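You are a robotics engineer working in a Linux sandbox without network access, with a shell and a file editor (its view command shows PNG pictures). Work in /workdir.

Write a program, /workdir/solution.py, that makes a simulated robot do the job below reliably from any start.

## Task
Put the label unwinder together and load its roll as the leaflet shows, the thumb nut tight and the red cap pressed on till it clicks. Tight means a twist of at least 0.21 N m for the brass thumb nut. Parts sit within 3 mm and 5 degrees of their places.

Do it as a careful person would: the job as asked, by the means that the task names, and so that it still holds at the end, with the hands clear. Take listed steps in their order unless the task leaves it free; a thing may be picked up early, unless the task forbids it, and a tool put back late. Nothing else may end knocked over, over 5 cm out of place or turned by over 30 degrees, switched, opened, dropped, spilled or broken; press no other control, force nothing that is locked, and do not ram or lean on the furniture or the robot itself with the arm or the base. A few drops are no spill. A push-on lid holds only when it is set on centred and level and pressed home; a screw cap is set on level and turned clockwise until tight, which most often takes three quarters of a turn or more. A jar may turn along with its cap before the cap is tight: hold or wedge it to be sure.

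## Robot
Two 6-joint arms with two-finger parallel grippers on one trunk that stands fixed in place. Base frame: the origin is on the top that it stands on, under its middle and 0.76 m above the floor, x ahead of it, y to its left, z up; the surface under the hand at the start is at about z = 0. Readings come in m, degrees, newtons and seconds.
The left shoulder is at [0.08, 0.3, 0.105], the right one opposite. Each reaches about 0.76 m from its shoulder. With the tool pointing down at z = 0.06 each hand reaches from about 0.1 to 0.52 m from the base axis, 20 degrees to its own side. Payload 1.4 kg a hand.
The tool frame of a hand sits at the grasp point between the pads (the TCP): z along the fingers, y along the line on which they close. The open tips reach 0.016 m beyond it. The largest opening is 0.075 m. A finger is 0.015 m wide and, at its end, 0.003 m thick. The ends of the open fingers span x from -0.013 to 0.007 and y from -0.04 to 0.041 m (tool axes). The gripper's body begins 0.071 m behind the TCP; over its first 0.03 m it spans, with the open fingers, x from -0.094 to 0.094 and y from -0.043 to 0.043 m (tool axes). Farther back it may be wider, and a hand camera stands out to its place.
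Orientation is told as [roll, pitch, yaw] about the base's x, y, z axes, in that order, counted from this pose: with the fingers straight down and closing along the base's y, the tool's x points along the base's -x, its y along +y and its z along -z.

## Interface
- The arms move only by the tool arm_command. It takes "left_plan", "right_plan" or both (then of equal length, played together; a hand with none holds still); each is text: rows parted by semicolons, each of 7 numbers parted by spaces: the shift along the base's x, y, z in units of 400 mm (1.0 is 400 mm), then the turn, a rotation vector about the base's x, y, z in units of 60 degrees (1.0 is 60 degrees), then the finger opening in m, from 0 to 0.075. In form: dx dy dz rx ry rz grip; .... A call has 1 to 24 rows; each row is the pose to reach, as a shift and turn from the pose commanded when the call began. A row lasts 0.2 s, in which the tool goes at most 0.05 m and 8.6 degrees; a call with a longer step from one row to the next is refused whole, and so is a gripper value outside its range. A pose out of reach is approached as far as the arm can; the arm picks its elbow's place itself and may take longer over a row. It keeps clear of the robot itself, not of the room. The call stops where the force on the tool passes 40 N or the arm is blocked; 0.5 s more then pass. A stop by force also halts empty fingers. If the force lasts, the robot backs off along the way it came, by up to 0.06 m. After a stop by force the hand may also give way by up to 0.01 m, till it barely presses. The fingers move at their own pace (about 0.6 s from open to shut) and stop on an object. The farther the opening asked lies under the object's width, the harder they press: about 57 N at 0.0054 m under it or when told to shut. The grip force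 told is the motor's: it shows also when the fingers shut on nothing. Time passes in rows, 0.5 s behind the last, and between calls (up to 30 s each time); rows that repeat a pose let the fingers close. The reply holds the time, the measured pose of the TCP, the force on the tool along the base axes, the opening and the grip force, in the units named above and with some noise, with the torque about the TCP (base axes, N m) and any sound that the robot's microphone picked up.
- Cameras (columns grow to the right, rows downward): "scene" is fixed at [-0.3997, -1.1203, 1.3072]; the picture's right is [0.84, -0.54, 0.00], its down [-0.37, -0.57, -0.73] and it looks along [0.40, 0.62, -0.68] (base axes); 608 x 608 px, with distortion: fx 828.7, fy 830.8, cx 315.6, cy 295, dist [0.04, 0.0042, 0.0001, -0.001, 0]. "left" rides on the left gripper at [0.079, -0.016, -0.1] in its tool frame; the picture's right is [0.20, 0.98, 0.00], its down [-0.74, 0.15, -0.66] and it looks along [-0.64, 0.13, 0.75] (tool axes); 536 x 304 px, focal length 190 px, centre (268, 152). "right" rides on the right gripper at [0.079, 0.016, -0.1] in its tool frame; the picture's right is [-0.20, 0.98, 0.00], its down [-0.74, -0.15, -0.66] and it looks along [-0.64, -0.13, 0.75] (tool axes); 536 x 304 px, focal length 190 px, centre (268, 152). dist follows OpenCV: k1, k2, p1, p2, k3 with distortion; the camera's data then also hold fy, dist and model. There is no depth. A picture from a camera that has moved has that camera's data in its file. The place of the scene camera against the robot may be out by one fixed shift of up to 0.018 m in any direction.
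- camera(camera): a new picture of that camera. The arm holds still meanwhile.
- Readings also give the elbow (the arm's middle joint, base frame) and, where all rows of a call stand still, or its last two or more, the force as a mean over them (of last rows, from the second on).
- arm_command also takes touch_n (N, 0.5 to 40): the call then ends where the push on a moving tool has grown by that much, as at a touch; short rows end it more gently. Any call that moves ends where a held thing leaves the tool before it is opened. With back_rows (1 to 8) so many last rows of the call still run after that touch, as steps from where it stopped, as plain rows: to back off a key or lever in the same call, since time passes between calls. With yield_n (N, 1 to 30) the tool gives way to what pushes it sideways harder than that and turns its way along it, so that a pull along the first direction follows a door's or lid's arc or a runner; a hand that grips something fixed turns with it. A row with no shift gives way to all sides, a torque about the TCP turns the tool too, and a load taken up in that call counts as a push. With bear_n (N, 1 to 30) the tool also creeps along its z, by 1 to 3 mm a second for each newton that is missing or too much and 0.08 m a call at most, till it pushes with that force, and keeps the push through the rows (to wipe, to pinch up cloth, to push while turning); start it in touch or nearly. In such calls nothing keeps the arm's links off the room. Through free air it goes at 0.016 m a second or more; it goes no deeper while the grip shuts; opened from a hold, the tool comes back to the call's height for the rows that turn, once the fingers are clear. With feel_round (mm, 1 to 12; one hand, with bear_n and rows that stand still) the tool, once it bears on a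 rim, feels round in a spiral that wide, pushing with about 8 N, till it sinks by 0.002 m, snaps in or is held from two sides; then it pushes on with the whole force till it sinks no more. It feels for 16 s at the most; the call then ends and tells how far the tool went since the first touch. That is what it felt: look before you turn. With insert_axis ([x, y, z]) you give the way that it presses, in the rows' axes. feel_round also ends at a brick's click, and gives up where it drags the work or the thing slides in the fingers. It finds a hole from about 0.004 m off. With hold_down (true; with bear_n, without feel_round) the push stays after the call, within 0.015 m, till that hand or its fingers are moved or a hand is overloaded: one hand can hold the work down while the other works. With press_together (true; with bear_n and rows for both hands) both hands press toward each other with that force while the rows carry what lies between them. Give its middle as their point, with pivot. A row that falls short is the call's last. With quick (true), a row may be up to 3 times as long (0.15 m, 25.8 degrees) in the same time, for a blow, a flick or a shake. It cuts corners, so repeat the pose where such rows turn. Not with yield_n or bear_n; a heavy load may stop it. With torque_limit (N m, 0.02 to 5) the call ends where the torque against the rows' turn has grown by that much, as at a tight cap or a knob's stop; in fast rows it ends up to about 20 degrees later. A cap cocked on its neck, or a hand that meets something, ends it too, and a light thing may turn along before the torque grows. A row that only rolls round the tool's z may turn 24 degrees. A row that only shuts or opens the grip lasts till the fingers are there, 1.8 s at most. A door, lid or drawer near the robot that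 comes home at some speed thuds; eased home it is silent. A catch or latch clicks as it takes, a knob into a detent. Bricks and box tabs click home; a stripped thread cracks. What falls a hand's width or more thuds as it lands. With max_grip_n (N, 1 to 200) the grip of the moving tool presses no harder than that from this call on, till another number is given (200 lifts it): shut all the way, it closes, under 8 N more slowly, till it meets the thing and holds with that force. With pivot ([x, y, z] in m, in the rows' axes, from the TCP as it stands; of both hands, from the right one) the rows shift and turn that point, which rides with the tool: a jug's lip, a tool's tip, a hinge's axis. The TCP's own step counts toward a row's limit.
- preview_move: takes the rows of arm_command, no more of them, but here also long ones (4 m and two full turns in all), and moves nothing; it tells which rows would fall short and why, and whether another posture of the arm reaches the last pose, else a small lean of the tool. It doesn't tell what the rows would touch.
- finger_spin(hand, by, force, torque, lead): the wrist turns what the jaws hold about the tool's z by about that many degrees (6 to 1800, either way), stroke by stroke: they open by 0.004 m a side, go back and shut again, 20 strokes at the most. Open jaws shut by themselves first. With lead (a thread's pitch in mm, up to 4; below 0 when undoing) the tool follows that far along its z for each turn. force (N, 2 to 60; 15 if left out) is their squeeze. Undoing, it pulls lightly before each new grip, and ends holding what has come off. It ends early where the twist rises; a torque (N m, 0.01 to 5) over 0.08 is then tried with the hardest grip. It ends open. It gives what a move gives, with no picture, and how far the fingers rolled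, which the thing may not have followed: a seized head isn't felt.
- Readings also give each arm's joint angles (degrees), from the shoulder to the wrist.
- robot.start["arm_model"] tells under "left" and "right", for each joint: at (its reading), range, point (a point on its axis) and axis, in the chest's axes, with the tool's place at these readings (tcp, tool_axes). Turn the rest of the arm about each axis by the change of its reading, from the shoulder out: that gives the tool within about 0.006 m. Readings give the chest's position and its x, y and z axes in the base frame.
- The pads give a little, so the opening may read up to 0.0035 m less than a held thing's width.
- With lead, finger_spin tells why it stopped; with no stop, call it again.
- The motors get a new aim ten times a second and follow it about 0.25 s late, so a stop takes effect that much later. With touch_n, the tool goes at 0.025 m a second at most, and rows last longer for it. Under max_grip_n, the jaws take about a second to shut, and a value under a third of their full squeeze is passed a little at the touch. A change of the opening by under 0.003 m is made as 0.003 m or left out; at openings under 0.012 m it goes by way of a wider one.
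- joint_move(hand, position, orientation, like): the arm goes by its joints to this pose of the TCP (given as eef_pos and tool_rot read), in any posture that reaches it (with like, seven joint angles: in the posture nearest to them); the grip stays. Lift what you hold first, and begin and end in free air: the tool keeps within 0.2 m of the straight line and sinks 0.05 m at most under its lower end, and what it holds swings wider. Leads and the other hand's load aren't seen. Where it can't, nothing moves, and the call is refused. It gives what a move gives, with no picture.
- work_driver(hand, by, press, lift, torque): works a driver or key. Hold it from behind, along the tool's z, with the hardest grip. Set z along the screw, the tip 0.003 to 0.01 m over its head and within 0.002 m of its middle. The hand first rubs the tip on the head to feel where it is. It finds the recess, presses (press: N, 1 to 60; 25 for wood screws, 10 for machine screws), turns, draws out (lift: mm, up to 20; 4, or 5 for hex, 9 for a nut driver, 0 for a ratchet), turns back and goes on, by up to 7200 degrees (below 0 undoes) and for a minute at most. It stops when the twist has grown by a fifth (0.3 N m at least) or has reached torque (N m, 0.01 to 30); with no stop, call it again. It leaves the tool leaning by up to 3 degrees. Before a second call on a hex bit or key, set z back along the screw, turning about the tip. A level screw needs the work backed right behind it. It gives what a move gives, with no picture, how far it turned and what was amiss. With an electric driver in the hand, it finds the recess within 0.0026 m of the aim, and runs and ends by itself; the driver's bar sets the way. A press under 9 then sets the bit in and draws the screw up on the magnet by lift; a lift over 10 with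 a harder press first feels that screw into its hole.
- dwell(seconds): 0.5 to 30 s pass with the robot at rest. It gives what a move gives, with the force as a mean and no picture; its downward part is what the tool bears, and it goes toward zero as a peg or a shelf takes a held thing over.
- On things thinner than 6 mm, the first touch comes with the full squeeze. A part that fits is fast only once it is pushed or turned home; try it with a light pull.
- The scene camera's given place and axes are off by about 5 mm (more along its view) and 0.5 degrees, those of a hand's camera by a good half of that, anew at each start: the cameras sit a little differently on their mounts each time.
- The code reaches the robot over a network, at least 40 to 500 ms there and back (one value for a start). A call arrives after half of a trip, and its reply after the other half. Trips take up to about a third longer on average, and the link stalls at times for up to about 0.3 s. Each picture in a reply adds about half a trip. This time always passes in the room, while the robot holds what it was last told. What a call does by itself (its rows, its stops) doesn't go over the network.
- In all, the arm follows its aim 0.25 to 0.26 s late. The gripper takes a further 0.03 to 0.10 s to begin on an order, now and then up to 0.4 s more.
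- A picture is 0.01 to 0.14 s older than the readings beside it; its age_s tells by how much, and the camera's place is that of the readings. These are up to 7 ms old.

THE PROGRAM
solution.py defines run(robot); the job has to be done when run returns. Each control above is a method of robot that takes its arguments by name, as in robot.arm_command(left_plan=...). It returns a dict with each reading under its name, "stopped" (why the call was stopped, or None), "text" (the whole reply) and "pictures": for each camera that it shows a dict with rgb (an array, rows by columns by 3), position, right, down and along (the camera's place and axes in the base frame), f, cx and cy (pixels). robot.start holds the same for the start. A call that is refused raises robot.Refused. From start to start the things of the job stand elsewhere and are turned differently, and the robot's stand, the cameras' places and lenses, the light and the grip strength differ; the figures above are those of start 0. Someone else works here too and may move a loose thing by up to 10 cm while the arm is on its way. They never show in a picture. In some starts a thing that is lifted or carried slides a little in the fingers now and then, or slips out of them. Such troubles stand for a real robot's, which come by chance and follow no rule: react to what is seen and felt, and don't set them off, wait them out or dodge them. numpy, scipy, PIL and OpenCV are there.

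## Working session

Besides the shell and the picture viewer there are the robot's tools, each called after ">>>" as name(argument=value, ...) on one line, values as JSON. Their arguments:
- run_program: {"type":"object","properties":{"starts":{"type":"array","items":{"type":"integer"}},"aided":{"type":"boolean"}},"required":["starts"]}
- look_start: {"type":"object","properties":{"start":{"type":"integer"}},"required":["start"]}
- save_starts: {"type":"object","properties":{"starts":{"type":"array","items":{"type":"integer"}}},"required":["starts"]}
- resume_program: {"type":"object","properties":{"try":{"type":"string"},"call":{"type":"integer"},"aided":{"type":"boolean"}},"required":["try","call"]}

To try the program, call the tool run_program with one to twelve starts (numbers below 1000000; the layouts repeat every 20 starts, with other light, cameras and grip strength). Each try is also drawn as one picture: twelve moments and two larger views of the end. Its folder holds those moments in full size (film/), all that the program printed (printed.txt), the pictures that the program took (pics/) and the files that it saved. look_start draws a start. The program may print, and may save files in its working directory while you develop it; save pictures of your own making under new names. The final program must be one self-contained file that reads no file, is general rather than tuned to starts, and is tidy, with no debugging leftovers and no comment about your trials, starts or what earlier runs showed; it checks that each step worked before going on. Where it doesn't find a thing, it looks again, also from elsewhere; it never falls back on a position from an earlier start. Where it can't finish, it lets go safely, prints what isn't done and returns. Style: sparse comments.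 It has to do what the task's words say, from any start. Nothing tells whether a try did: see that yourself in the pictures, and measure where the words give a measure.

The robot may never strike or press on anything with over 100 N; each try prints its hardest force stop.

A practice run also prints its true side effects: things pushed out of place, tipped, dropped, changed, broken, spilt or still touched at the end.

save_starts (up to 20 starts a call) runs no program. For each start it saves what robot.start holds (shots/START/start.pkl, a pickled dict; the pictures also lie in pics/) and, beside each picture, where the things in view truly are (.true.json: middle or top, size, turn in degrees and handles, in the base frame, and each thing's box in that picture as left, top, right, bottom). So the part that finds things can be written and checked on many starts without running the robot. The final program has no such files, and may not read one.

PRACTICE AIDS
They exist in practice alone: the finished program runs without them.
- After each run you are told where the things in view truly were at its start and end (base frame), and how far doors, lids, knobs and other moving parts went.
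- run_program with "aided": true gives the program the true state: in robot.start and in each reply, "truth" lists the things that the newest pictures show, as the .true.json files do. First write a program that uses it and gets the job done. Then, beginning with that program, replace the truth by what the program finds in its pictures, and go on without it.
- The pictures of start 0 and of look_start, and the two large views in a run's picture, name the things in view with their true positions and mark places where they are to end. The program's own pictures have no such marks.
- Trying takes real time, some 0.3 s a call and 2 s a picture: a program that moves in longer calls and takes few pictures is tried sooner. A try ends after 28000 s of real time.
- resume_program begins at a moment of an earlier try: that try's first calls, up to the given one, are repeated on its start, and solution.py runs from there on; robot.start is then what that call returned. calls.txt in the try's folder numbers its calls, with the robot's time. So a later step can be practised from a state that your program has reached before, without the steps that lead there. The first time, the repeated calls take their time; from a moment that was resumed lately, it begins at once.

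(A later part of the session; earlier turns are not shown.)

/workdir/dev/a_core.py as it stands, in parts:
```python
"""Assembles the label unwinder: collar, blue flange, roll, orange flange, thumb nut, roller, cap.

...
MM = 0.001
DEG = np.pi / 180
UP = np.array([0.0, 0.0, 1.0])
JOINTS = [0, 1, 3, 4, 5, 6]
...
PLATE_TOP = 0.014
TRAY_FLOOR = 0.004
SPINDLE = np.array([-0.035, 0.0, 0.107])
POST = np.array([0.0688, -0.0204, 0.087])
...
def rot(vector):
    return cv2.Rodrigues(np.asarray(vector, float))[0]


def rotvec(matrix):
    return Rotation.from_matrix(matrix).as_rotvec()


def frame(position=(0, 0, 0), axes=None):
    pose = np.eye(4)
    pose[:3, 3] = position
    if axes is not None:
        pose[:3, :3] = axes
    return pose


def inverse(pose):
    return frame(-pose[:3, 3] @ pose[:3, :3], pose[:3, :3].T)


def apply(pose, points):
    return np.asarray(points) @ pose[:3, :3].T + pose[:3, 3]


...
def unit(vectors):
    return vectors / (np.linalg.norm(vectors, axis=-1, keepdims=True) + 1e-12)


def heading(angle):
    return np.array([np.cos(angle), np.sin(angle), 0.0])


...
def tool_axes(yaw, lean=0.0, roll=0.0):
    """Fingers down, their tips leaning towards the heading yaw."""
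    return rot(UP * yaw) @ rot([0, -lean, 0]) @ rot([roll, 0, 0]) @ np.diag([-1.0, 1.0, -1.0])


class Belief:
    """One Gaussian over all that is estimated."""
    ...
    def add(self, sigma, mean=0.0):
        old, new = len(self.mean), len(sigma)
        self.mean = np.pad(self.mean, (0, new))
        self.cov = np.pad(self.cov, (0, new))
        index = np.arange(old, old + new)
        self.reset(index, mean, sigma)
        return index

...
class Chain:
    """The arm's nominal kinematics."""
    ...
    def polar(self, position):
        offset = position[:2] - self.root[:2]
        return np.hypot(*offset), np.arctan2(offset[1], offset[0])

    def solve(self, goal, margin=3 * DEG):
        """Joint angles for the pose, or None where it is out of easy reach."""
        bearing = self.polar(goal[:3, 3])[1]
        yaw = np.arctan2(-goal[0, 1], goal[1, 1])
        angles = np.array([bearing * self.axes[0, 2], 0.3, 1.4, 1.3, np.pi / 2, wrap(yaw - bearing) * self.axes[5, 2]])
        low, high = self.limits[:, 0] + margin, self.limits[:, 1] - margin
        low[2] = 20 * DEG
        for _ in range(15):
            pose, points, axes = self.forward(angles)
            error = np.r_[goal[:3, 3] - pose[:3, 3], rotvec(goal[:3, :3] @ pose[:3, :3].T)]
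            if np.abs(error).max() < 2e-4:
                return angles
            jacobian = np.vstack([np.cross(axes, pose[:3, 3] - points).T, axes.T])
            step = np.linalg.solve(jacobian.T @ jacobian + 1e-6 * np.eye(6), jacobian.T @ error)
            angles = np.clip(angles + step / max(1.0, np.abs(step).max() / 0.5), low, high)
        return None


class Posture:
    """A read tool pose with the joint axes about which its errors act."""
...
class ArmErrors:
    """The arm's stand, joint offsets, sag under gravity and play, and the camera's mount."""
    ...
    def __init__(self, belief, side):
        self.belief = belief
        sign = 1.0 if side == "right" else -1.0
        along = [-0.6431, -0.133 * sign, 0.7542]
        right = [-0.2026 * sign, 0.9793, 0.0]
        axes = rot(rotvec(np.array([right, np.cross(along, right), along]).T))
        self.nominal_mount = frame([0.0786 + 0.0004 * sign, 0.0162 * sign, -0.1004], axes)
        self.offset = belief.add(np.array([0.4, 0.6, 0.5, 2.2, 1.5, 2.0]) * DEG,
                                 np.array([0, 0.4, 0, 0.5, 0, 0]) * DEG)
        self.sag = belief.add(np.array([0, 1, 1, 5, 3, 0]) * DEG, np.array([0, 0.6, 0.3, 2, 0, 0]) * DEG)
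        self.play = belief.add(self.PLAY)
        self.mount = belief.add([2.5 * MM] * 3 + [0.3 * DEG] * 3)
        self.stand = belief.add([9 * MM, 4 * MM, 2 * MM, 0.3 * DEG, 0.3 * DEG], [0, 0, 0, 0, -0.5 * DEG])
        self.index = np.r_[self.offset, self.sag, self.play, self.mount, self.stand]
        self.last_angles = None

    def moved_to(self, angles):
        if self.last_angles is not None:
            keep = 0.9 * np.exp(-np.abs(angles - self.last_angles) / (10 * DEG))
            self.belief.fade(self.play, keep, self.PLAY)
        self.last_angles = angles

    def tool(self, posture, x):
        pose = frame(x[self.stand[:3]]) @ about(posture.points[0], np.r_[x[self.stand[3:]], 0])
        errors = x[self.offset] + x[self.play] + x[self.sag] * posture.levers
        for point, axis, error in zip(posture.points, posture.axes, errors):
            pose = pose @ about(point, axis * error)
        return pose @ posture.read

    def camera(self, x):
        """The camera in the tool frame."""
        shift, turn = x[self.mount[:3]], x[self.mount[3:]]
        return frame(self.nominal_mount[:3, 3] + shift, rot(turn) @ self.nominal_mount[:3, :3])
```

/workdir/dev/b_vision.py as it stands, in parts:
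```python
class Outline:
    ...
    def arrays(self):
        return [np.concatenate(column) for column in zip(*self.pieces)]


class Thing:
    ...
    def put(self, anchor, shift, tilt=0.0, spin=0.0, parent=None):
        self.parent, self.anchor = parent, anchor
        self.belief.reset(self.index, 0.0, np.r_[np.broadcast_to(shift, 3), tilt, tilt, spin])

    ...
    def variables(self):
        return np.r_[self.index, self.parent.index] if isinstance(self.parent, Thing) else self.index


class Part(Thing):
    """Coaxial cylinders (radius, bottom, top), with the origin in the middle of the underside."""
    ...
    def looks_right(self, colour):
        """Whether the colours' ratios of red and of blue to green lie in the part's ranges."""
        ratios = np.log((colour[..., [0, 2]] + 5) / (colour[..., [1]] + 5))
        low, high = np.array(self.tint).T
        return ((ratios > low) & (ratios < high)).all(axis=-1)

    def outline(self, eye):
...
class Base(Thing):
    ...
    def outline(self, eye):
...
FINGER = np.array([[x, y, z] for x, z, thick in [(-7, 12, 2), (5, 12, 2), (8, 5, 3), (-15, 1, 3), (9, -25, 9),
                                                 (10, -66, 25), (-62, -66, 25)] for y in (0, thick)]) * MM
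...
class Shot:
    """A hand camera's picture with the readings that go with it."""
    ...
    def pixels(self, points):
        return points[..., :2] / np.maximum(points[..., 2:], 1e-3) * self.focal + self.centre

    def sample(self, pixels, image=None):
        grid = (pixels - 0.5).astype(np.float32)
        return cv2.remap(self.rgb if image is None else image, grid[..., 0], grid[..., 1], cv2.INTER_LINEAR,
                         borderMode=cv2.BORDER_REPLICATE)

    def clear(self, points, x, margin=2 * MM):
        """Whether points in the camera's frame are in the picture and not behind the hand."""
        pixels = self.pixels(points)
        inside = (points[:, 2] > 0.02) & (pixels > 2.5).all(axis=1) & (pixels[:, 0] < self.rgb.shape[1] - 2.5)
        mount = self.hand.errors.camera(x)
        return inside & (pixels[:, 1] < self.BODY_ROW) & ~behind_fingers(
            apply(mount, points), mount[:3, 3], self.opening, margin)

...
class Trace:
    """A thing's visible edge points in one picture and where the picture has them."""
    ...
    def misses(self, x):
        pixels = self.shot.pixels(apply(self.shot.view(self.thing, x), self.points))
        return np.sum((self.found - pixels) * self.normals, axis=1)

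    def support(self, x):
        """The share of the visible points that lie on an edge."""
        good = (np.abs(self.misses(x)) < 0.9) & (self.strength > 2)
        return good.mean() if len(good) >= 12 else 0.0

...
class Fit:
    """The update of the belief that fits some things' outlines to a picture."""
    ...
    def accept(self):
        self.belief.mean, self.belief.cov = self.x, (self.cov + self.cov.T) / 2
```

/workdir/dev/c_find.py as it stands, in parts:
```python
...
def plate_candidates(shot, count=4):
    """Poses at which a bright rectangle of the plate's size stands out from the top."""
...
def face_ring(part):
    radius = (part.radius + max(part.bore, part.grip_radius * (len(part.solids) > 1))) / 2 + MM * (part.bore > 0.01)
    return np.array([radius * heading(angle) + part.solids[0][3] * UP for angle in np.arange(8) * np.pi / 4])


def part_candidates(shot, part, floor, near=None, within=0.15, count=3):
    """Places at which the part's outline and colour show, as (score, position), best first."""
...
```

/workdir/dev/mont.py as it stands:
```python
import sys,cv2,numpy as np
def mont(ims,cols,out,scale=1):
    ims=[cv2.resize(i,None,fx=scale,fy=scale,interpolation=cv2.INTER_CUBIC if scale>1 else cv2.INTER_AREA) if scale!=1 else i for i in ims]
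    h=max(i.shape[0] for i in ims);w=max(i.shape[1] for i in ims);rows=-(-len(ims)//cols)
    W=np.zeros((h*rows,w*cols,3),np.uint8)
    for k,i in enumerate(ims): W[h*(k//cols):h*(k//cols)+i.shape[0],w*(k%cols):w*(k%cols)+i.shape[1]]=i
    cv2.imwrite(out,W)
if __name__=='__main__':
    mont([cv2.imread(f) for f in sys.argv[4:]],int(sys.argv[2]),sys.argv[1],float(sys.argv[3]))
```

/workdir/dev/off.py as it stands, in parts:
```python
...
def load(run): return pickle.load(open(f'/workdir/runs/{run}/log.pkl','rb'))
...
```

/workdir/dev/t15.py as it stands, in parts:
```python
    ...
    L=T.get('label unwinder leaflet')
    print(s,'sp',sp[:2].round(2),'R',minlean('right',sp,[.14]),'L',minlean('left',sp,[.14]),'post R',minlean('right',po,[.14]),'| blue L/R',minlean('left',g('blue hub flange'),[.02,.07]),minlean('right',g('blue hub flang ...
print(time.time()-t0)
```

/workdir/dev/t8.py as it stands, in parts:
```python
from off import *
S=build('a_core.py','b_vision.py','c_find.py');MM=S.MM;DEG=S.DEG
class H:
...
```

View /tmp/m.png

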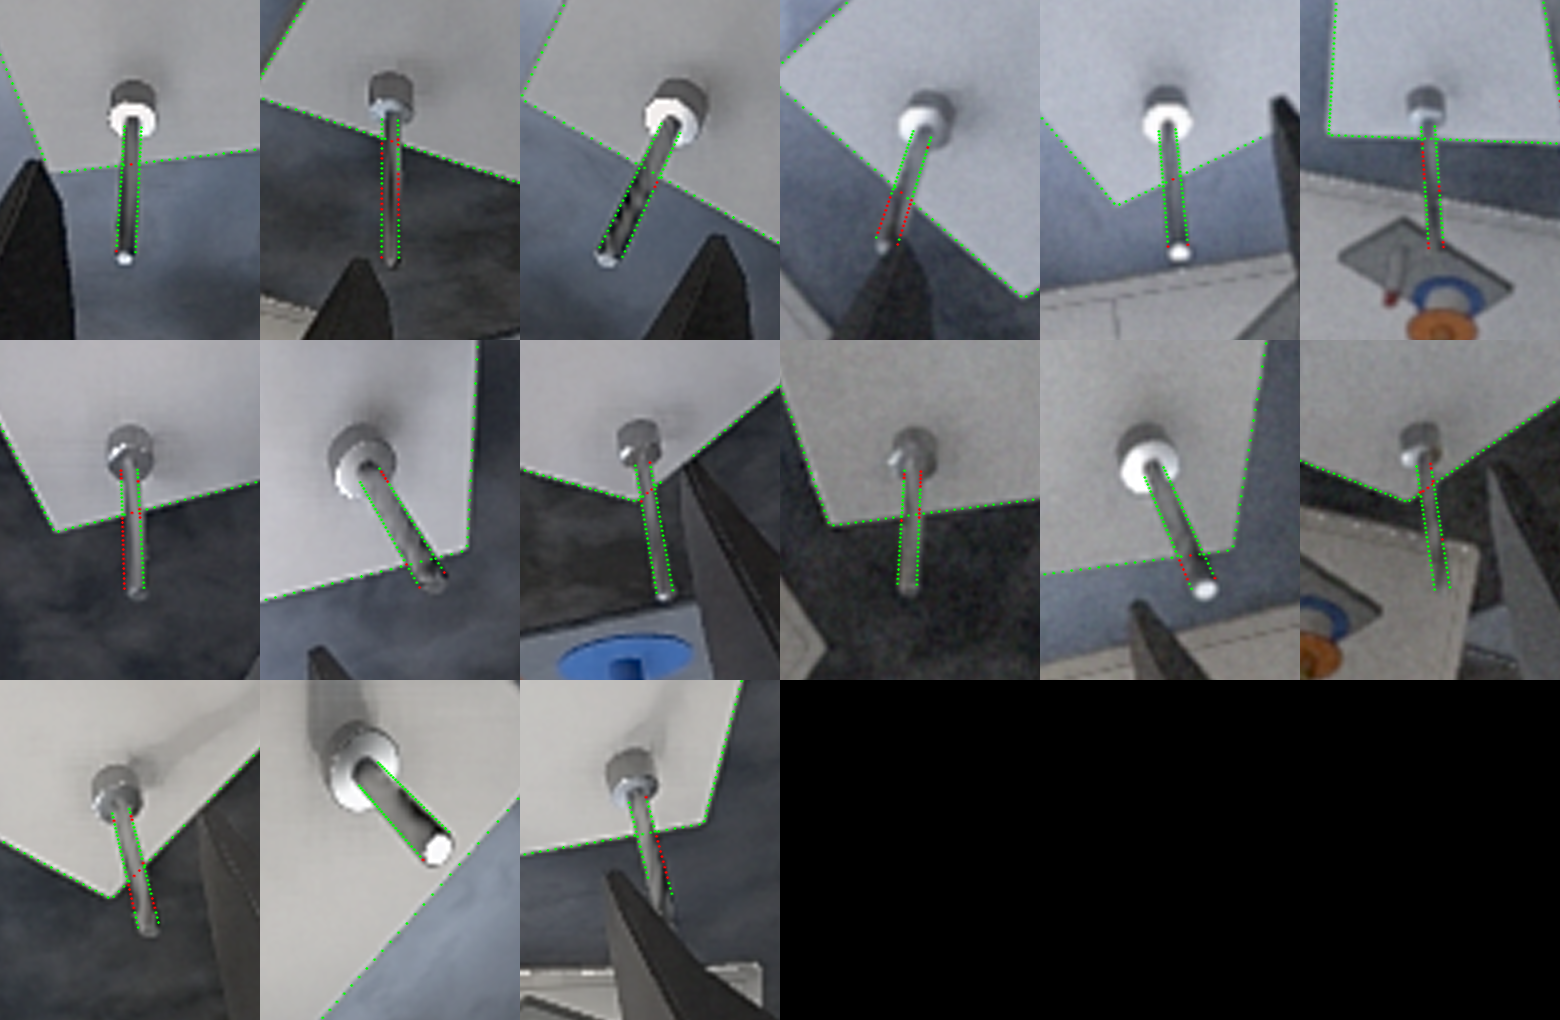

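```bash
cd /workdir/dev && python3 - <<'E'
import re
s=open('a_core.py').read()
s=s.replace('''        """Joint angles for the pose, or None where it is out of easy reach."""''','''        """Joint angles for the pose, and whether they reach it with that margin to the joints' limits."""''')
s=s.replace('''            if np.abs(error).max() < 2e-4:
                return angles
''','''            if np.abs(error).max() < 5e-4:
                return angles, True
''').replace('''low, high)
        return None
''','''low, high)
        return angles, False
''').replace("for _ in range(15):\n            pose, points","for _ in range(10):\n            pose, points")
s=s.replace("self.mount = belief.add([2.5 * MM] * 3 + [0.3 * DEG] * 3)","self.mount = belief.add([1.6 * MM] * 3 + [0.3 * DEG] * 3)")
open('a_core.py','w').write(s)
E
cat >> c_find.py <<'E'


def posts_show(shot, pose):
    """How clearly the spindle and the post's foot stand out from a plate at this pose."""
    x = shot.hand.errors.belief.mean
    view, total = inverse(shot.camera(x)) @ pose, 0.0
    for axis, radius, heights in [(SPINDLE[:2], 4 * MM, (0.02, 0.05)), (POST[:2], 8 * MM, (0.016, 0.024))]:
        side = unit(np.cross(inverse(view)[:3, 3] - np.r_[axis, 0], UP)) * (radius + 4 * MM)
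        points = apply(view, [[np.r_[axis, z] + k * side for k in (-1, 0, 1)] for z in np.linspace(*heights, 6)])
        grey = np.log(shot.sample(shot.pixels(points)).mean(axis=2) + 10)
        seen = shot.clear(points.reshape(-1, 3), x).reshape(-1, 3).all(axis=1)
        total += np.mean(np.clip(np.abs(grey[:, ::2] - grey[:, 1:2]).min(axis=1), 0, 0.3) * seen)
    return total
E
cat > d_hand.py <<'E'


def between(start, end, share):
    turn = rotvec(end[:3, :3] @ start[:3, :3].T)
    return frame(start[:3, 3] + share * (end[:3, 3] - start[:3, 3]), rot(share * turn) @ start[:3, :3])


def gap(start, end):
    """The distance and the angle between two poses."""
    return np.linalg.norm(end[:3, 3] - start[:3, 3]), np.linalg.norm(rotvec(end[:3, :3] @ start[:3, :3].T))


def raised(pose, height):
    return frame(UP * height) @ pose


class Hand:
    """One arm. Poses given to it are true poses; it works out the readings that go with them."""

    OPEN = 0.075
    TRAVEL_HEIGHT = 0.175

    def __init__(self, robot, belief, side):
        self.robot, self.belief, self.side = robot, belief, side
        self.chain, self.errors = Chain(robot.start, side), ArmErrors(belief, side)
        self.grip, self.held = self.OPEN, None
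        self.note(robot.start)

    def reading(self, name):
        return np.array(self.reply[f"{self.side}_{name}"], float)

    def note(self, reply):
        self.reply = reply
        self.angles, self.opening = self.reading("joint angles")[JOINTS] * DEG, float(self.reading("opening"))
        axes = Rotation.from_euler("xyz", self.reading("tool_rot"), degrees=True).as_matrix() @ tool_axes(0)
        self.posture = Posture(self.chain, self.angles, frame(self.reading("eef_pos"), axes))
        self.errors.moved_to(self.angles)
        return reply

    def shoot(self):
        shot = Shot(self.robot.camera(camera=self.side)["pictures"][self.side], self)
        self.posture = shot.posture
        return shot

    def pose(self, x=None):
        return self.errors.tool(self.posture, self.belief.mean if x is None else x)

    def reading_for(self, goal):
        read = goal @ inverse(self.pose()) @ self.posture.read
        distance, angle = gap(self.posture.read, read)
        if distance > 0.01 or angle > 2 * DEG:
            for _ in range(2):
                posture = Posture(self.chain, self.chain.solve(read, 0.0)[0], read)
                read = goal @ inverse(self.errors.tool(posture, self.belief.mean)) @ read
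        return read

    def reaches(self, goal, margin=4 * DEG):
        return self.chain.solve(self.reading_for(goal), margin)[1]

    def command(self, reads, **options):
        now = self.posture.read
        rows = [np.r_[(read[:3, 3] - now[:3, 3]) / 0.4, rotvec(read[:3, :3] @ now[:3, :3].T) / (60 * DEG), self.grip]
                for read in reads]
        plan = "; ".join(" ".join(f"{value:.5f}" for value in row) for row in rows)
        return self.note(self.robot.arm_command(**{f"{self.side}_plan": plan}, **options))

    def follow(self, goals, step=0.035, **options):
        """Goes through the poses in straight lines. Returns why it was stopped, or None."""
        corners = [self.reading_for(goal) for goal in goals]
        while corners:
            rows, last = [], self.posture.read
            while corners and len(rows) < 24:
                distance, angle = gap(last, corners[0])
                count = max(1, int(np.ceil(max(distance / step, angle / (8 * DEG)))))
                new = [between(last, corners[0], (i + 1) / count) for i in range(count)]
                if len(rows) + count <= 24:
                    last = corners.pop(0)
                rows = (rows + new)[:24]
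            stopped = self.command(rows, **options)["stopped"]
            if stopped:
                return stopped
        return None

    def go(self, goal, tolerance=2 * MM, **options):
        for _ in range(3):
            stopped = self.follow([goal], **options)
            distance, angle = gap(self.pose(), goal)
            if stopped or (distance < tolerance and angle < 0.7 * DEG):
                break
        return stopped

    def hold_still(self, rows=1, **options):
        return self.command([self.posture.read] * rows, **options)

    def set_grip(self, opening, **options):
        self.grip = float(np.clip(opening, 0, self.OPEN))
        return self.hold_still(2, **options)

    def polar_pose(self, radius, bearing, height, lean, swivel=0.0):
        return frame(self.chain.root + radius * heading(bearing) + height * UP, tool_axes(bearing + swivel, lean))

    def aloft(self, radius, bearing):
        radius = np.clip(radius, 0.17, 0.46)
        return self.polar_pose(radius, bearing, self.TRAVEL_HEIGHT, np.interp(radius, [0.2, 0.46], [9, 26]) * DEG)

    def route(self, goal):
        """Up, in towards the shoulder, round and out again."""
        start = self.pose()
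        (radius, bearing), (end_radius, end_bearing) = (self.chain.polar(pose[:3, 3]) for pose in (start, goal))
        if min(start[2, 3], goal[2, 3]) > 0.14 and gap(start, goal)[0] < 0.12:
            return [goal]
        path = [self.aloft(radius, bearing)] if start[2, 3] < 0.16 else []
        turn = end_bearing - bearing
        if abs(turn) > 20 * DEG:
            inner = min(max(radius, end_radius), 0.27)
            path += [self.aloft(inner, b) for b in np.linspace(bearing, end_bearing, int(abs(turn) / 0.4) + 2)]
        if goal[2, 3] < 0.14:
            path.append(self.aloft(end_radius, end_bearing))
        return path + [goal]

    def travel(self, goal):
        stopped = self.follow(self.route(goal))
        if stopped:
            raise Setback(f"the {self.side} arm was stopped on its way: {stopped}")
        distance, angle = gap(self.pose(), goal)
        if distance > 5 * MM or angle > 1.5 * DEG:
            self.follow([goal])
E
cat > e_job.py <<'E'


class Setback(Exception):
    """A step that did not work."""


GREY = [(-0.3, 0.3), (-0.35, 0.4)]
GRIP_POINT = np.array([-1, 0, 8]) * MM
BODY = np.array([[x, y, -71] for x in np.linspace(-94, 94, 20) for y in np.linspace(-60, 60, 13)]) * MM
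FINGER_SKIN = np.array([a + share * (b - a) for a in FINGER for b in FINGER for share in (0, 0.25, 0.5)])


def clearance(pose, opening, things):
    """The least distance of the hand at this pose from the things."""
    finger = FINGER_SKIN + [0, opening / 2, 0]
    points, least = apply(pose, np.vstack([BODY, finger, finger * [1, -1, 1]])), np.inf
    for thing in things:
        local = apply(inverse(thing.pose()), points)
        for axis, radius, _, high in thing.solids:
            sideways = np.linalg.norm(local[:, :2] - axis, axis=1) - radius
            least = min(least, np.maximum(sideways, local[:, 2] - high).min())
    return least


def grasp_pose(part, position, yaw, lean):
    """The tool's pose when it holds the part upright with its underside at the position."""
    lowest = part.grip_bottom + 2.5 * MM + 8 * MM * np.cos(lean) + 6 * MM * np.sin(lean)
    axes = tool_axes(yaw, lean)
    return frame(position + max(lowest, part.height - 12 * MM) * UP - axes @ GRIP_POINT, axes)


class Scene:
    """What is known about the things, kept up to date from the hand cameras."""

    def __init__(self, belief):
        self.belief = belief
        self.base = Base(belief, "base")
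        self.base.with_posts = False
        self.collar = Part(belief, "brake collar", [(16.5, 0, 12)], 4.4, GREY)
        self.blue = Part(belief, "blue hub flange", [(48, 0, 3), (12, 3, 26)], 4.4, [(-1.5, -0.05), (0.25, 1.5)])
        self.roll = Part(belief, "label roll", [(29, 0, 42)], 12.7, GREY)
        self.orange = Part(belief, "orange top flange", [(48, 0, 3), (15, 3, 17)], 4.4, [(0.25, 1.5), (-2, -0.15)])
        self.nut = Part(belief, "thumb nut", [(14.3, 0, 16)], 4, [(0, 0.55), (-2, -0.25)])
        self.roller = Part(belief, "guide roller", [(11, 0, 50)], 3.4, GREY)
        self.cap = Part(belief, "red cap", [(9, 0, 16)], 0, [(0.45, 3), (-0.4, 0.4)])
        self.parts = [self.collar, self.blue, self.roll, self.orange, self.nut, self.roller, self.cap]

    def known(self):
        return [thing for thing in [self.base] + self.parts if thing.anchor is not None]

    def mounted(self):
        return [part for part in self.parts if part.parent is self.base]

    def loose(self):
        return [part for part in self.parts if part.parent is None and part.anchor is not None]

    def blur(self, shot, thing):
        """How far the thing may lie from where it is expected in the picture, in pixels."""
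        x, index = self.belief.mean, np.r_[shot.hand.errors.index, thing.variables()]
        probes = np.vstack([thing.outline(UP).arrays()[0][::15], np.zeros(3)])
        expected = shot.pixels(apply(shot.view(thing, x), probes))
        inside = (np.abs(expected - shot.centre) < shot.centre).all(axis=1)
        values, vectors = np.linalg.eigh(self.belief.cov[np.ix_(index, index)])
        spread = np.zeros(len(probes))
        for value, vector in zip(values, vectors.T):
            nudged = x.copy()
            nudged[index] += vector * np.sqrt(max(value, 0)) / 10
            spread += np.sum((shot.pixels(apply(shot.view(thing, nudged), probes)) - expected) ** 2, axis=1) * 100
        return np.sqrt(np.median(spread[inside])) if inside.any() else 0.0

    def in_view(self, shot, thing, share, distance):
        x = self.belief.mean
        return (np.linalg.norm(shot.view(thing, x)[:3, 3]) < distance
                and Trace(shot, thing, self.known(), x, 1.5).share > share)

    def coloured_right(self, shot, part, x):
        points = apply(shot.view(part, x), face_ring(part))
        seen = shot.clear(points, x)
        return seen.sum() < 2 or part.looks_right(np.median(shot.sample(shot.pixels(points[None, seen]))[0], axis=0))

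    def track(self, shot, thing, along=()):
        """Fits a thing where it is expected."""
        reach = np.clip(2.5 * self.blur(shot, thing), 2.5, 14)
        fit = Fit(self.belief, shot, [thing, *along], self.known(), reach)
        good = fit.support[thing] > (0.85 if thing is self.base else 0.6) and fit.surprise < 5
        good = good and (thing is self.base or self.coloured_right(shot, thing, fit.x))
        debug('track', shot, thing, fit, good, reach)
        if good:
            fit.accept()
        return good

    def adopt(self, shot, thing, options, enough):
        """Takes the first of some (pose, shift, spin, reach) for a lost thing that the picture bears out."""
        saved = self.belief.mean.copy(), self.belief.cov.copy(), thing.parent, thing.anchor
        for pose, shift, spin, reach in options:
            thing.put(pose, shift, 0.0, spin)
            fit = Fit(self.belief, shot, [thing], self.known(), reach)
            debug('adopt', shot, thing, fit, enough(fit), reach)
            if enough(fit):
                fit.accept()
                return True
        self.belief.mean, self.belief.cov, thing.parent, thing.anchor = saved
        return False

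    def detect_base(self, shot):
        base = self.base

        def enough(fit):
            pose = base.pose(fit.x)
            return fit.support[base] > 0.92 and fit.traces[base].share > 0.6 and pose[0, 3] < 0.45 and fit.surprise < 5

        options = [(pose, [0.04, 0.04, 0], 10 * DEG, 12) for pose in plate_candidates(shot)]
        if not self.adopt(shot, base, options, enough):
            return False
        scores = [posts_show(shot, base.pose() @ frame(axes=rot(UP * turn))) for turn in (0, np.pi)]
        debug('posts', scores)
        if scores[1] > scores[0]:
            base.put(base.pose() @ frame(axes=rot(UP * np.pi)), [0.04, 0.04, 0], 0.0, 10 * DEG)
            Fit(self.belief, shot, [base], self.known(), 2).accept()
        return abs(scores[1] - scores[0]) > 0.12

    def detect_part(self, shot, part, near=None):
        others = [other for other in self.parts if other is not part and other.anchor is not None]
        options = []
        for score, place in part_candidates(shot, part, TRAY_FLOOR, near):
            taken = any(np.linalg.norm((other.pose()[:3, 3] - place)[:2]) < other.radius
                        for other in others if other.parent is not shot.hand)
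            debug('cand', part.name, score, place, taken)
            if score > 0.42 and not taken:
                options.append((frame(place), [0.04, 0.04, 2.5 * MM], 0.0, 3))
        return self.adopt(shot, part, options, lambda fit: fit.support[part] > 0.68 and fit.surprise < 5)

    def update(self, shot, wanted=()):
        """Tracks all that the picture shows and searches it for the wanted things. Returns those seen."""
        seen, base = set(), self.base
        if base.anchor is not None and self.in_view(shot, base, 0.2, 0.42) and self.track(shot, base):
            seen.add(base)
        elif base in wanted and self.detect_base(shot):
            seen.add(base)
        for part in self.loose():
            if self.in_view(shot, part, 0.4, 0.33) and self.track(shot, part):
                seen.add(part)
        for part in wanted:
            if part is not base and part not in seen and self.detect_part(shot, part):
                seen.add(part)
        return seen
E
cat > f_run.py <<'E'


class Job:
    def __init__(self, robot):
        self.robot, self.belief = robot, Belief()
        self.right, self.left = (Hand(robot, self.belief, side) for side in ("right", "left"))
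        self.scene = Scene(self.belief)

    def look(self, hand, *wanted):
        return self.scene.update(hand.shoot(), wanted)

    def park(self, hand):
        radius, bearing = hand.chain.polar(hand.pose()[:3, 3])
        outward = -1 if hand is self.right else 1
        hand.travel(hand.aloft(0.18, np.clip(bearing * outward, 0, 30 * DEG) * outward))

    def search(self, hand, things, bearings):
        missing = list(things)
        for bearing in bearings:
            if missing:
                hand.travel(hand.aloft(0.18, bearing * DEG))
                seen = self.look(hand, *missing)
                missing = [thing for thing in missing if thing not in seen]
        return missing

    def study(self, hand, thing, height):
        """Looks at a thing from several sides, which calibrates the arm around it."""
        for back, swivel, lean in [(0.01, 0, 12), (0, 50, 8), (0, -50, 8), (0.09, 0, 27), (0.03, 0, 5)]:
            radius, bearing = hand.chain.polar(thing.pose()[:3, 3])
            for closer in np.arange(0, 0.3, 0.02):
                goal = hand.polar_pose(max(radius - back - closer, 0.13), bearing, height, lean * DEG, swivel * DEG)
                if hand.reaches(goal):
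                    hand.travel(goal)
                    self.look(hand, thing)
                    break

    def best_yaw(self, hand, part, position, lean, rises):
        """The yaw at which the hand can hold the part there and at these heights above, or None."""
        bearing = hand.chain.polar(position)[1]
        others = [thing for thing in self.scene.known() if thing is not part and thing.parent is not hand]
        near = [thing for thing in others if np.linalg.norm((thing.pose()[:3, 3] - position)[:2]) > 5 * MM]
        rated = []
        for swivel in np.array([0, 20, -20, 40, -40, 60, -60, 80, -80]) * DEG:
            pose = grasp_pose(part, position, bearing + swivel, lean)
            room = clearance(pose, self.wide(part), [thing for thing in near if thing is not self.scene.base])
            rated.append((min(room, 0.012) - abs(swivel) * 0.003, room, bearing + swivel, pose))
        for _, room, yaw, pose in sorted(rated, key=lambda option: -option[0]):
            if room > 3 * MM and all(hand.reaches(raised(pose, rise)) for rise in rises):
                return yaw
        return None

    @staticmethod
    def wide(part):
        return min(2 * part.grip_radius + 0.022, Hand.OPEN)

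    def pick(self, hand, part, lean):
        scene = self.scene
        yaw = self.best_yaw(hand, part, part.pose()[:3, 3], lean, (0, 0.06))
        grasp = lambda: grasp_pose(part, part.pose()[:3, 3], yaw, lean)
        hand.grip = self.wide(part)
        hand.travel(raised(grasp(), 0.06))
        if part not in self.look(hand, part):
            raise Setback(f"the {part.name} was not seen")
        hand.go(raised(grasp(), 0.025))
        self.look(hand, part)
        hand.go(grasp(), step=0.01)
        self.look(hand, part)
        debug('grasp', hand, part, grasp())
        hand.set_grip(0, max_grip_n=30)
        hand.hold_still(3)
        local = inverse(hand.pose()) @ part.pose()
        upright = unit(local[:3, 2] * [1, 0, 1])
        axes = np.c_[np.cross([0, 1, 0], upright), [0, 1, 0], upright]
        part.put(frame(local[:3, 3] * [1, 0, 1], axes), np.array([1.5, 0.7, 1.5]) * MM, 0.6 * DEG, parent=hand)
        hand.held = part
        scene.track(hand.shoot(), part)
        debug('held', hand, part)
        hand.go(raised(hand.pose(), 0.06), step=0.015)
        scene.track(hand.shoot(), part)
        debug('held', hand, part)

    def holding(self, hand, position, yaw):
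        """The tool's pose that has the held part upright at the position."""
        return frame(position, rot(UP * yaw)) @ inverse(hand.held.local(self.belief.mean))

    def insert(self, hand, part, lean, peg, seat):
        scene, base = self.scene, self.scene.base
        at = lambda height: apply(base.pose(), np.r_[peg[:2], height])
        yaw = self.best_yaw(hand, part, at(seat), lean, (0, peg[2] + 0.012 - seat))
        hand.travel(self.holding(hand, at(peg[2] + 0.02), yaw))
        for above in (0.008, 0.004, 0.003, None):
            shot = hand.shoot()
            scene.update(shot, [base])
            scene.track(shot, part)
            debug('aim', hand, part, at(peg[2]))
            if above:
                hand.follow([self.holding(hand, at(peg[2] + above), yaw)])
        return yaw, at

    def down(self, hand):
        return list((hand.posture.read @ inverse(hand.pose()))[:3, :3] @ -UP)

    def start(self):
        scene = self.scene
        for hand in (self.right, self.left):
            self.park(hand)
        self.search(self.right, [scene.base], (45, 70, 20, 0))
        self.study(self.right, scene.base, 0.15)
        self.search(self.right, [scene.collar, scene.roll, scene.nut, scene.roller, scene.cap], (0, -25, -50))
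E
cat > z_dev.py <<'E'


import pickle, time
np.set_printoptions(suppress=True, linewidth=200)
TRUE = {'base': 'unwinder base', 'label roll': 'blank label roll', 'thumb nut': 'brass thumb nut', 'red cap': 'red post cap'}
DEV = {'T': {}, 'n': 0, 'draw': True, 'log': [], 'k': 0}


class Logged:
    def __init__(s, robot):
        s.r = robot; s.start = robot.start; s.Refused = robot.Refused; DEV['log'].append(('start', {}, robot.start)); s.note(robot.start)
    def note(s, o):
        for t in o.get('truth') or []: DEV['T'][t['name']] = t
    def __getattr__(s, name):
        if name.startswith('__') or name == 'r': raise AttributeError(name)
        def call(**k):
            o = getattr(s.r, name)(**k); DEV['n'] += 1; s.note(o)
            DEV['log'].append((name, k, o if name != 'camera' else {**o, 'pictures': {c: {a: b for a, b in p.items() if a != 'rgb'} for c, p in o['pictures'].items()}}))
            opts = {a: (np.round(b, 3).tolist() if not isinstance(b, (str, bool)) else b) for a, b in k.items() if not a.endswith('_plan')}
            if name != 'camera' and (o['stopped'] or opts or 'sound' in o['text'].lower()):
                h = k.get('hand') or ('left' if 'left_plan' in k else 'right')
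                extra = [l for l in o['text'].split('\n') if l.strip() and not l.startswith(('left_', 'right_', 't:', 'chest'))]
                print('#%d' % DEV['n'], name, opts, 't', o['t'], 'F', o[h + '_ft_force'], 'M', o[h + '_wrist_torque'], 'op', o[h + '_opening'], o[h + '_finger_force'], 'STOP', o['stopped'], extra)
            return o
        return call
    def __getstate__(s): return {}


def mm(v): return (np.asarray(v) * 1e3).round(1)


def debug(kind, *a):
    n = '#%d' % DEV['n']
    if kind in ('track', 'adopt'):
        shot, thing, fit, good, reach = a; P = thing.pose(fit.x); t = DEV['T'].get(TRUE.get(thing.name, thing.name))
        print(n, kind, thing.name, 'OK' if good else 'FAIL', 'sup %.2f sh %.2f su %.1f re %.1f' % (fit.support[thing], fit.traces[thing].share, fit.surprise, reach), mm(P[:3, 3]), 'true', t and t['centre'])
        if DEV['draw'] and (not good or thing.parent is not None):
            k = 3; im = cv2.resize((255 * (shot.rgb[:, :, ::-1] / 255) ** .7).astype(np.uint8), None, fx=k, fy=k, interpolation=cv2.INTER_CUBIC)
            for th, tr in fit.traces.items():
                for p, e, st in zip(shot.pixels(apply(shot.view(th, fit.x), tr.points)), tr.misses(fit.x), tr.strength):
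                    cv2.circle(im, tuple(int(v) for v in np.round((p * k - .5) * 16)), 12, (0, 255, 0) if abs(e) < .9 and st > 2 else (0, 0, 255), -1, cv2.LINE_AA, 4)
            cv2.imwrite('fit_%03d_%s.jpg' % (DEV['n'], thing.name.split()[-1]), im)
    elif kind == 'grasp':
        hand, part, goal = a; print(n, 'grasp miss (tool)', mm((inverse(goal) @ hand.pose())[:3, 3]), (rotvec((inverse(goal) @ hand.pose())[:3, :3]) / DEG).round(1), 'F', hand.reading('ft_force'))
    elif kind == 'held':
        hand, part = a; x = hand.belief.mean; print(n, 'held', part.name, mm(part.local(x)[:3, 3]), 'dx', mm(x[part.index[:3]]), (x[part.index[3:]] / DEG).round(1), 'op', hand.opening, hand.reading('finger_force'), 'F', hand.reading('ft_force'))
    elif kind == 'aim':
        hand, part, top = a; P = part.pose(); print(n, 'aim', part.name, mm(P[:3, 3] - top), 'tilt', (P[:2, 2] / DEG).round(1), 'F', hand.reading('ft_force'), 'op', hand.opening)
    else:
        print(n, kind, *[v.round(3) if isinstance(v, np.ndarray) else round(v, 2) if isinstance(v, float) else v for v in a])


def checkpoint(job, name):
    import copyreg, io
    class P(pickle.Pickler):
        def persistent_id(s, o):
            for k, v in globals().items():
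                if o is v and isinstance(v, type) and k in OWN: return k
            return 'robot' if isinstance(o, Logged) else None
        def reducer_override(s, o):
            return (blank, (type(o),), o.__dict__) if type(o).__name__ in OWN and not isinstance(o, type) else NotImplemented
    print('CHECKPOINT', name, DEV['n'])
    pickle.dump(flatten(job), open('state_%s.pkl' % name, 'wb'))


def flatten(o, memo=None):
    memo = {} if memo is None else memo
    if isinstance(o, Logged): return ('@robot',)
    if type(o).__name__ in OWN:
        if id(o) in memo: return ('@ref', id(o))
        memo[id(o)] = 1
        return ('@obj', id(o), type(o).__name__, {k: flatten(v, memo) for k, v in o.__dict__.items()})
    if isinstance(o, (list, set)): return ('@seq', type(o).__name__, [flatten(v, memo) for v in o])
    if isinstance(o, dict): return ('@dict', [(flatten(k, memo), flatten(v, memo)) for k, v in o.items()])
    return ('@val', o)


def unflatten(f, robot, memo):
    if f[0] == '@robot': return robot
    if f[0] == '@ref': return memo[f[1]]
    if f[0] == '@obj':
        o = memo[f[1]] = object.__new__(globals()[f[2]])
        for k, v in f[3].items(): o.__dict__[k] = unflatten(v, robot, memo)
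        return o
    if f[0] == '@seq': return {'list': list, 'set': set}[f[1]](unflatten(v, robot, memo) for v in f[2])
    if f[0] == '@dict': return {unflatten(k, robot, memo): unflatten(v, robot, memo) for k, v in f[1]}
    return f[1]


OWN = {'Job', 'Hand', 'Scene', 'Belief', 'Chain', 'ArmErrors', 'Posture', 'Part', 'Base', 'Thing'}


def checkpoint(job, name):
    print('CHECKPOINT', name, DEV['n']); pickle.dump((DEV['n'], flatten(job)), open('state_%s.pkl' % name, 'wb'))


def restore(robot, path):
    DEV['n'], f = pickle.load(open(path, 'rb')); return unflatten(f, robot, {})


def run(robot):
    try: experiment(Logged(robot))
    finally: pickle.dump(DEV['log'], open('log.pkl', 'wb')); print('cpu', time.process_time())
E
python3 - <<'E'
s=open('/workdir/dev/z_dev.py').read()
a=s.index('def checkpoint');b=s.index('def flatten')
open('/workdir/dev/z_dev.py','w').write(s[:a]+s[b:])
E
cat > x1.py <<'E'


def experiment(robot):
    job = Job(robot); sc = job.scene; hand = job.right
    job.start(); checkpoint(job, 'start')
    job.pick(hand, sc.collar, 0.0); checkpoint(job, 'picked')
    yaw, at = job.insert(hand, sc.collar, 0.0, SPINDLE, PLATE_TOP); checkpoint(job, 'aimed')
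    r = hand.hold_still(3, bear_n=5, feel_round=4, insert_axis=job.down(hand)); print(r['text'])
    shot = hand.shoot(); sc.update(shot); sc.track(shot, sc.collar); debug('aim', hand, sc.collar, at(PLATE_TOP))
E
cat > mk.sh <<'E'
#!/bin/bash
cd /workdir/dev && cat a_core.py b_vision.py c_find.py d_hand.py e_job.py f_run.py z_dev.py "$@" > ../solution.py && python3 -m py_compile ../solution.py && rm -rf ../__pycache__
E
chmod +x mk.sh; ./mk.sh x1.py
```

```text
(no output)
```

>>> run_program(starts=[1], aided=true)

```text
start 1: the program ran to its end; ended at 61 s after 38 calls; force stops 0; side effects: unwinder collar is still touched; picture: runs/007_start1/film.png
truly, at the start (base frame, m): unwinder base middle [0.215, -0.009, 0.053], turned -145.0 degrees; brake collar middle [0.288, -0.288, 0.01], turned -77.0 degrees; blue hub flange middle [0.31, 0.357, 0.017], turned -84.0 degrees; blank label roll middle [0.376, -0.272, 0.025], turned -77.0 degrees; orange top flange middle [0.437, 0.369, 0.013], turned -84.0 degrees; guide roller middle [0.401, -0.354, 0.029], turned -77.0 degrees; brass thumb nut middle [0.33, -0.36, 0.012], turned -77.0 degrees; red post cap middle [0.27, -0.359, 0.012], turned -77.0 degrees; flange tray middle [0.374, 0.363, 0.005], turned -84.0 degrees; unwinder parts tray middle [0.332, -0.324, 0.01], turned -77.0 degrees; status card middle [0.438, -0.535, 0.033], turned -90.0 degrees; done sign stand middle [0.499, -0.535, 0.026], turned -90.0 degrees; in-progress sign stand middle [0.299, -0.535, 0.026], turned -90.0 degrees; left end divider middle [0.495, 0.544, 0.045], turned -91.0 degrees; status card middle [0.652, 0.429, 0.033], turned -91.0 degrees; status card middle [0.238, -0.535, 0.033], turned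 -90.0 degrees
truly, at the end (base frame, m): unwinder base middle [0.215, -0.009, 0.053], turned -145.0 degrees; brake collar middle [0.244, 0.011, 0.042], turned 42.0 degrees; blue hub flange middle [0.31, 0.357, 0.017], turned -84.0 degrees; blank label roll middle [0.376, -0.272, 0.025], turned -77.0 degrees; orange top flange middle [0.437, 0.369, 0.013], turned -84.0 degrees; guide roller middle [0.401, -0.354, 0.029], turned -77.0 degrees; brass thumb nut middle [0.33, -0.36, 0.012], turned -77.0 degrees; red post cap middle [0.27, -0.359, 0.012], turned -77.0 degrees; flange tray middle [0.374, 0.363, 0.005], turned -84.0 degrees; label unwinder leaflet middle [0.574, 0.041, 0.133], turned -88.0 degrees; unwinder parts tray middle [0.332, -0.324, 0.01], turned -77.0 degrees; left end divider middle [0.495, 0.544, 0.045], turned -91.0 degrees
#30 track base OK sup 1.00 sh 0.72 su 2.2 re 2.5 [209.6  -6.4   0. ] true [0.215, -0.009, 0.053]
#30 track brake collar OK sup 0.72 sh 0.96 su 0.9 re 2.5 [237.   14.4 128.6] true [0.243, 0.01, 0.134]
#30 aim brake collar [-1.1  0.5 21.6] tilt [-0.1 -0.8] F [0.9 1.1 1.4] op 0.0325
#32 track base OK sup 1.00 sh 0.70 su 1.2 re 2.5 [209.7  -6.5   0. ] true [0.215, -0.009, 0.053]
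#32 track brake collar OK sup 0.79 sh 0.96 su 0.7 re 2.5 [237.9  14.1 116.3] true [0.244, 0.01, 0.122]
#32 aim brake collar [-0.4  0.3  9.3] tilt [0.2 0.2] F [1.1 1.8 1.3] op 0.0325
#34 track base OK sup 0.99 sh 0.69 su 0.9 re 2.5 [209.7  -6.5   0. ] true [0.215, -0.009, 0.053]
#34 track brake collar OK sup 0.84 sh 0.96 su 0.5 re 2.5 [238.1  13.8 106.8] true [0.244, 0.01, 0.113]
#34 aim brake collar [-0.2  0.  -0.2] tilt [0.  0.4] F [1.1 4.2 1.5] op 0.0325
#36 track base OK sup 0.97 sh 0.69 su 1.6 re 2.5 [209.8  -6.4   0. ] true [0.215, -0.009, 0.053]
#36 track brake collar OK sup 0.82 sh 0.96 su 0.3 re 2.5 [238.1  13.2 109.2] true [0.244, 0.009, 0.115]
#36 aim brake collar [-0.2 -0.6  2.2] tilt [0.1 0.5] F [0.6 0.6 0. ] op 0.0325
CHECKPOINT aimed 36
#37 arm_command {'bear_n': 5, 'feel_round': 4, 'insert_axis': [-0.001, 0.044, -0.999]} t 60.9 F [-0.2, -0.2, 0.8] M [0.02, 0.01, -0.02] op 0.0325 26.1 STOP None ["right joints allow a turn about the tool's z of: [180.0, -60.0]"]
t: 60.9
left_eef_pos: [0.2442, 0.3001, 0.1753]
left_tool_rot: [-0.2, -9.8, -0.2]
left_ft_force: [0.5, -0.6, -0.1]
left_mean force: [0.47, -0.17, 0.42]
left_wrist_torque: [0.01, -0.03, 0.01]
left_opening: 0.0749
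left_finger_force: 0.1
left_joint angles: [-0.2, -17.1, 0.0, 106.6, 80.8, 89.7, -0.4]
left_elbow: [0.0022, 0.3, 0.357]
right_eef_pos: [0.2435, 0.018, 0.0612]
right_tool_rot: [-1.5, -2.9, 122.1]
right_ft_force: [-0.2, -0.2, 0.8]
right_mean force: [0.2, 0.55, 0.59]
right_wrist_torque: [0.02, 0.01, -0.02]
right_opening: 0.0325
right_finger_force: 26.1
right_joint angles: [65.0, 24.4, 0.0, 88.9, 63.8, 88.4, -57.0]
right_elbow: [0.1138, -0.183, 0.3449]
right joints allow a turn about the tool's z of: [180.0, -60.0]
chest position: [-0.0002, 0.0002, 0.105]
chest axes: [[1.0, 0.0, 0.0], [0.0, 1.0, 0.0], [0.0, 0.0, 1.0]]
#38 track base OK sup 1.00 sh 0.69 su 1.9 re 2.5 [209.6  -6.4   0. ] true [0.215, -0.009, 0.053]
#38 track brake collar OK sup 0.80 sh 0.75 su 0.8 re 2.5 [238.4  14.9  35.6] true [0.244, 0.011, 0.042]
#38 aim brake collar [ 0.2  1.  21.6] tilt [ 0.  -0.2] F [-0.2 -0.2  0.8] op 0.0325
cpu 3.99886513
```

```bash
cd /workdir/runs/007_start1 && head -60 printed.txt | cut -c1-220; ls *.jpg; python3 - <<'E'
import cv2,glob,sys
sys.path.insert(0,'/workdir/dev')
from mont import mont
mont([cv2.imread(f)[100:700,500:1100] for f in sorted(glob.glob('fit_*collar.jpg'))][-7:],3,'/tmp/m.png',.85)
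E
```

```text
#4 adopt base OK sup 0.96 sh 0.79 su 1.0 re 12.0 [207.9  -6.    0. ] true [0.215, -0.009, 0.053]
#4 posts [np.float32(0.02840527), np.float32(0.29690123)]
#6 track base OK sup 1.00 sh 0.66 su 1.8 re 10.9 [209.9  -6.6   0. ] true [0.215, -0.009, 0.053]
#8 track base OK sup 1.00 sh 0.72 su 1.8 re 5.3 [210.3  -5.5   0. ] true [0.215, -0.009, 0.053]
#10 track base OK sup 1.00 sh 0.70 su 3.0 re 3.1 [210.4  -7.7   0. ] true [0.215, -0.009, 0.053]
#12 track base OK sup 1.00 sh 0.88 su 1.8 re 3.0 [209.9  -7.5   0. ] true [0.215, -0.009, 0.053]
#14 track base OK sup 0.99 sh 0.80 su 2.6 re 2.5 [209.   -6.9   0. ] true [0.215, -0.009, 0.053]
#16 track base OK sup 1.00 sh 0.21 su 0.9 re 5.9 [208.8  -7.    0. ] true [0.215, -0.009, 0.053]
#16 cand brake collar 0.66 [ 0.282 -0.289  0.004] False
#16 cand brake collar 0.63 [ 0.409 -0.268  0.004] False
#16 cand brake collar 0.52 [ 0.444 -0.367  0.004] False
#16 adopt brake collar OK sup 0.94 sh 1.00 su 1.0 re 3.0 [ 280.6 -287.5    6.4] true [0.288, -0.288, 0.01]
#16 cand label roll 0.88 [ 0.373 -0.272  0.004] False
#16 cand label roll 0.3 [ 0.229 -0.521  0.004] False
#16 cand label roll 0.27 [ 0.3   -0.736  0.004] False
#16 adopt label roll OK sup 0.94 sh 1.00 su 1.2 re 3.0 [ 370.2 -271.8    5.3] true [0.376, -0.272, 0.025]
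#16 cand thumb nut 0.81 [ 0.325 -0.36   0.004] False
#16 cand thumb nut 0.54 [ 0.394 -0.273  0.004] True
#16 cand thumb nut 0.18 [ 0.543 -0.017  0.004] False
#16 adopt thumb nut OK sup 0.79 sh 1.00 su 1.6 re 3.0 [ 327.7 -361.6    0.2] true [0.33, -0.36, 0.012]
#16 cand guide roller 0.76 [ 0.397 -0.354  0.004] False
#16 cand guide roller 0.25 [ 0.215 -0.509  0.004] False
#16 cand guide roller 0.23 [ 0.382 -0.35   0.004] False
#16 adopt guide roller OK sup 0.97 sh 1.00 su 0.2 re 3.0 [ 395.9 -354.4    4.4] true [0.401, -0.354, 0.029]
#16 cand red cap 0.77 [ 0.264 -0.358  0.004] False
#16 cand red cap 0.3 [ 0.514 -0.087  0.004] False
#16 cand red cap 0.27 [ 0.254 -0.354  0.004] False
#16 adopt red cap OK sup 0.78 sh 1.00 su 0.9 re 3.0 [ 264.4 -359.3    1.8] true [0.27, -0.359, 0.012]
CHECKPOINT start 16
#18 track brake collar OK sup 0.92 sh 1.00 su 0.8 re 2.5 [ 280.1 -287.5    7.6] true [0.288, -0.288, 0.01]
#18 track label roll OK sup 0.94 sh 0.77 su 1.8 re 2.5 [ 369.9 -271.7    5.7] true [0.376, -0.272, 0.025]
#18 track thumb nut OK sup 0.70 sh 0.55 su 2.6 re 2.5 [ 324.  -360.3    5. ] true [0.33, -0.36, 0.012]
#18 track red cap OK sup 0.74 sh 1.00 su 0.5 re 2.5 [ 264.6 -359.6    1.4] true [0.27, -0.359, 0.012]
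#20 track brake collar OK sup 0.91 sh 1.00 su 1.0 re 2.5 [ 280.5 -287.6    7.2] true [0.288, -0.288, 0.01]
#20 track label roll OK sup 0.96 sh 0.75 su 1.8 re 2.5 [ 370.3 -272.1    5.2] true [0.376, -0.272, 0.025]
#20 track red cap OK sup 0.71 sh 1.00 su 1.2 re 2.5 [ 264.6 -359.7    1.4] true [0.27, -0.359, 0.012]
#22 track brake collar OK sup 0.85 sh 1.00 su 1.1 re 2.5 [ 280.8 -287.6    6.4] true [0.288, -0.288, 0.01]
#22 track red cap OK sup 0.74 sh 1.00 su 1.0 re 2.5 [ 264.7 -359.5    1.6] true [0.27, -0.359, 0.012]
#22 grasp miss (tool) [ 0.5 -0.2 -0.6] [-0.1  0.   0.1] F [0.1 0.  1. ]
#23 arm_command {'max_grip_n': 30} t 33.6 F [0.1, -0.6, 0.7] M [-0.06, -0.01, 0.03] op 0.0325 25.5 STOP None ["right joints allow a turn about the tool's z of: [130.0, -120.0]"]
#25 track brake collar OK sup 0.79 sh 0.96 su 1.6 re 6.7 [ 282.1 -289.1    5. ] true [0.288, -0.289, 0.01]
#25 held brake collar [-2.8 -0.8 18.5] dx [ 0.8 -0.8 -0.7] [ 0.4 -0.1  0. ] op 0.0325 25.9 F [ 0.8 -0.4  0.7]
#28 track brake collar OK sup 0.86 sh 0.96 su 1.7 re 2.5 [ 283.4 -289.2   66.4] true [0.289, -0.289, 0.071]
#28 held brake collar [-3.  -0.8 18.7] dx [ 1.  -0.8 -0.9] [0.4 0.5 0. ] op 0.0325 25.8 F [ 0.1 -0.8 -1.7]
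CHECKPOINT picked 28
#30 track base OK sup 1.00 sh 0.72 su 2.2 re 2.5 [209.6  -6.4   0. ] true [0.215, -0.009, 0.053]
#30 track brake collar OK sup 0.72 sh 0.96 su 0.9 re 2.5 [237.   14.4 128.6] true [0.243, 0.01, 0.134]
#30 aim brake collar [-1.1  0.5 21.6] tilt [-0.1 -0.8] F [0.9 1.1 1.4] op 0.0325
#32 track base OK sup 1.00 sh 0.70 su 1.2 re 2.5 [209.7  -6.5   0. ] true [0.215, -0.009, 0.053]
#32 track brake collar OK sup 0.79 sh 0.96 su 0.7 re 2.5 [237.9  14.1 116.3] true [0.244, 0.01, 0.122]
#32 aim brake collar [-0.4  0.3  9.3] tilt [0.2 0.2] F [1.1 1.8 1.3] op 0.0325
#34 track base OK sup 0.99 sh 0.69 su 0.9 re 2.5 [209.7  -6.5   0. ] true [0.215, -0.009, 0.053]
#34 track brake collar OK sup 0.84 sh 0.96 su 0.5 re 2.5 [238.1  13.8 106.8] true [0.244, 0.01, 0.113]
#34 aim brake collar [-0.2  0.  -0.2] tilt [0.  0.4] F [1.1 4.2 1.5] op 0.0325
#36 track base OK sup 0.97 sh 0.69 su 1.6 re 2.5 [209.8  -6.4   0. ] true [0.215, -0.009, 0.053]
#36 track brake collar OK sup 0.82 sh 0.96 su 0.3 re 2.5 [238.1  13.2 109.2] true [0.244, 0.009, 0.115]
#36 aim brake collar [-0.2 -0.6  2.2] tilt [0.1 0.5] F [0.6 0.6 0. ] op 0.0325
CHECKPOINT aimed 36
#37 arm_command {'bear_n': 5, 'feel_round': 4, 'insert_axis': [-0.001, 0.044, -0.999]} t 60.9 F [-0.2, -0.2, 0.8] M [0.02, 0.01, -0.02] op 0.0325 26.1 STOP None ["right joints allow a turn about the tool's z of: [180.0, 
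t: 60.9
fit_025_collar.jpg
fit_028_collar.jpg
fit_030_collar.jpg
fit_032_collar.jpg
fit_034_collar.jpg
fit_036_collar.jpg
fit_038_collar.jpg
```

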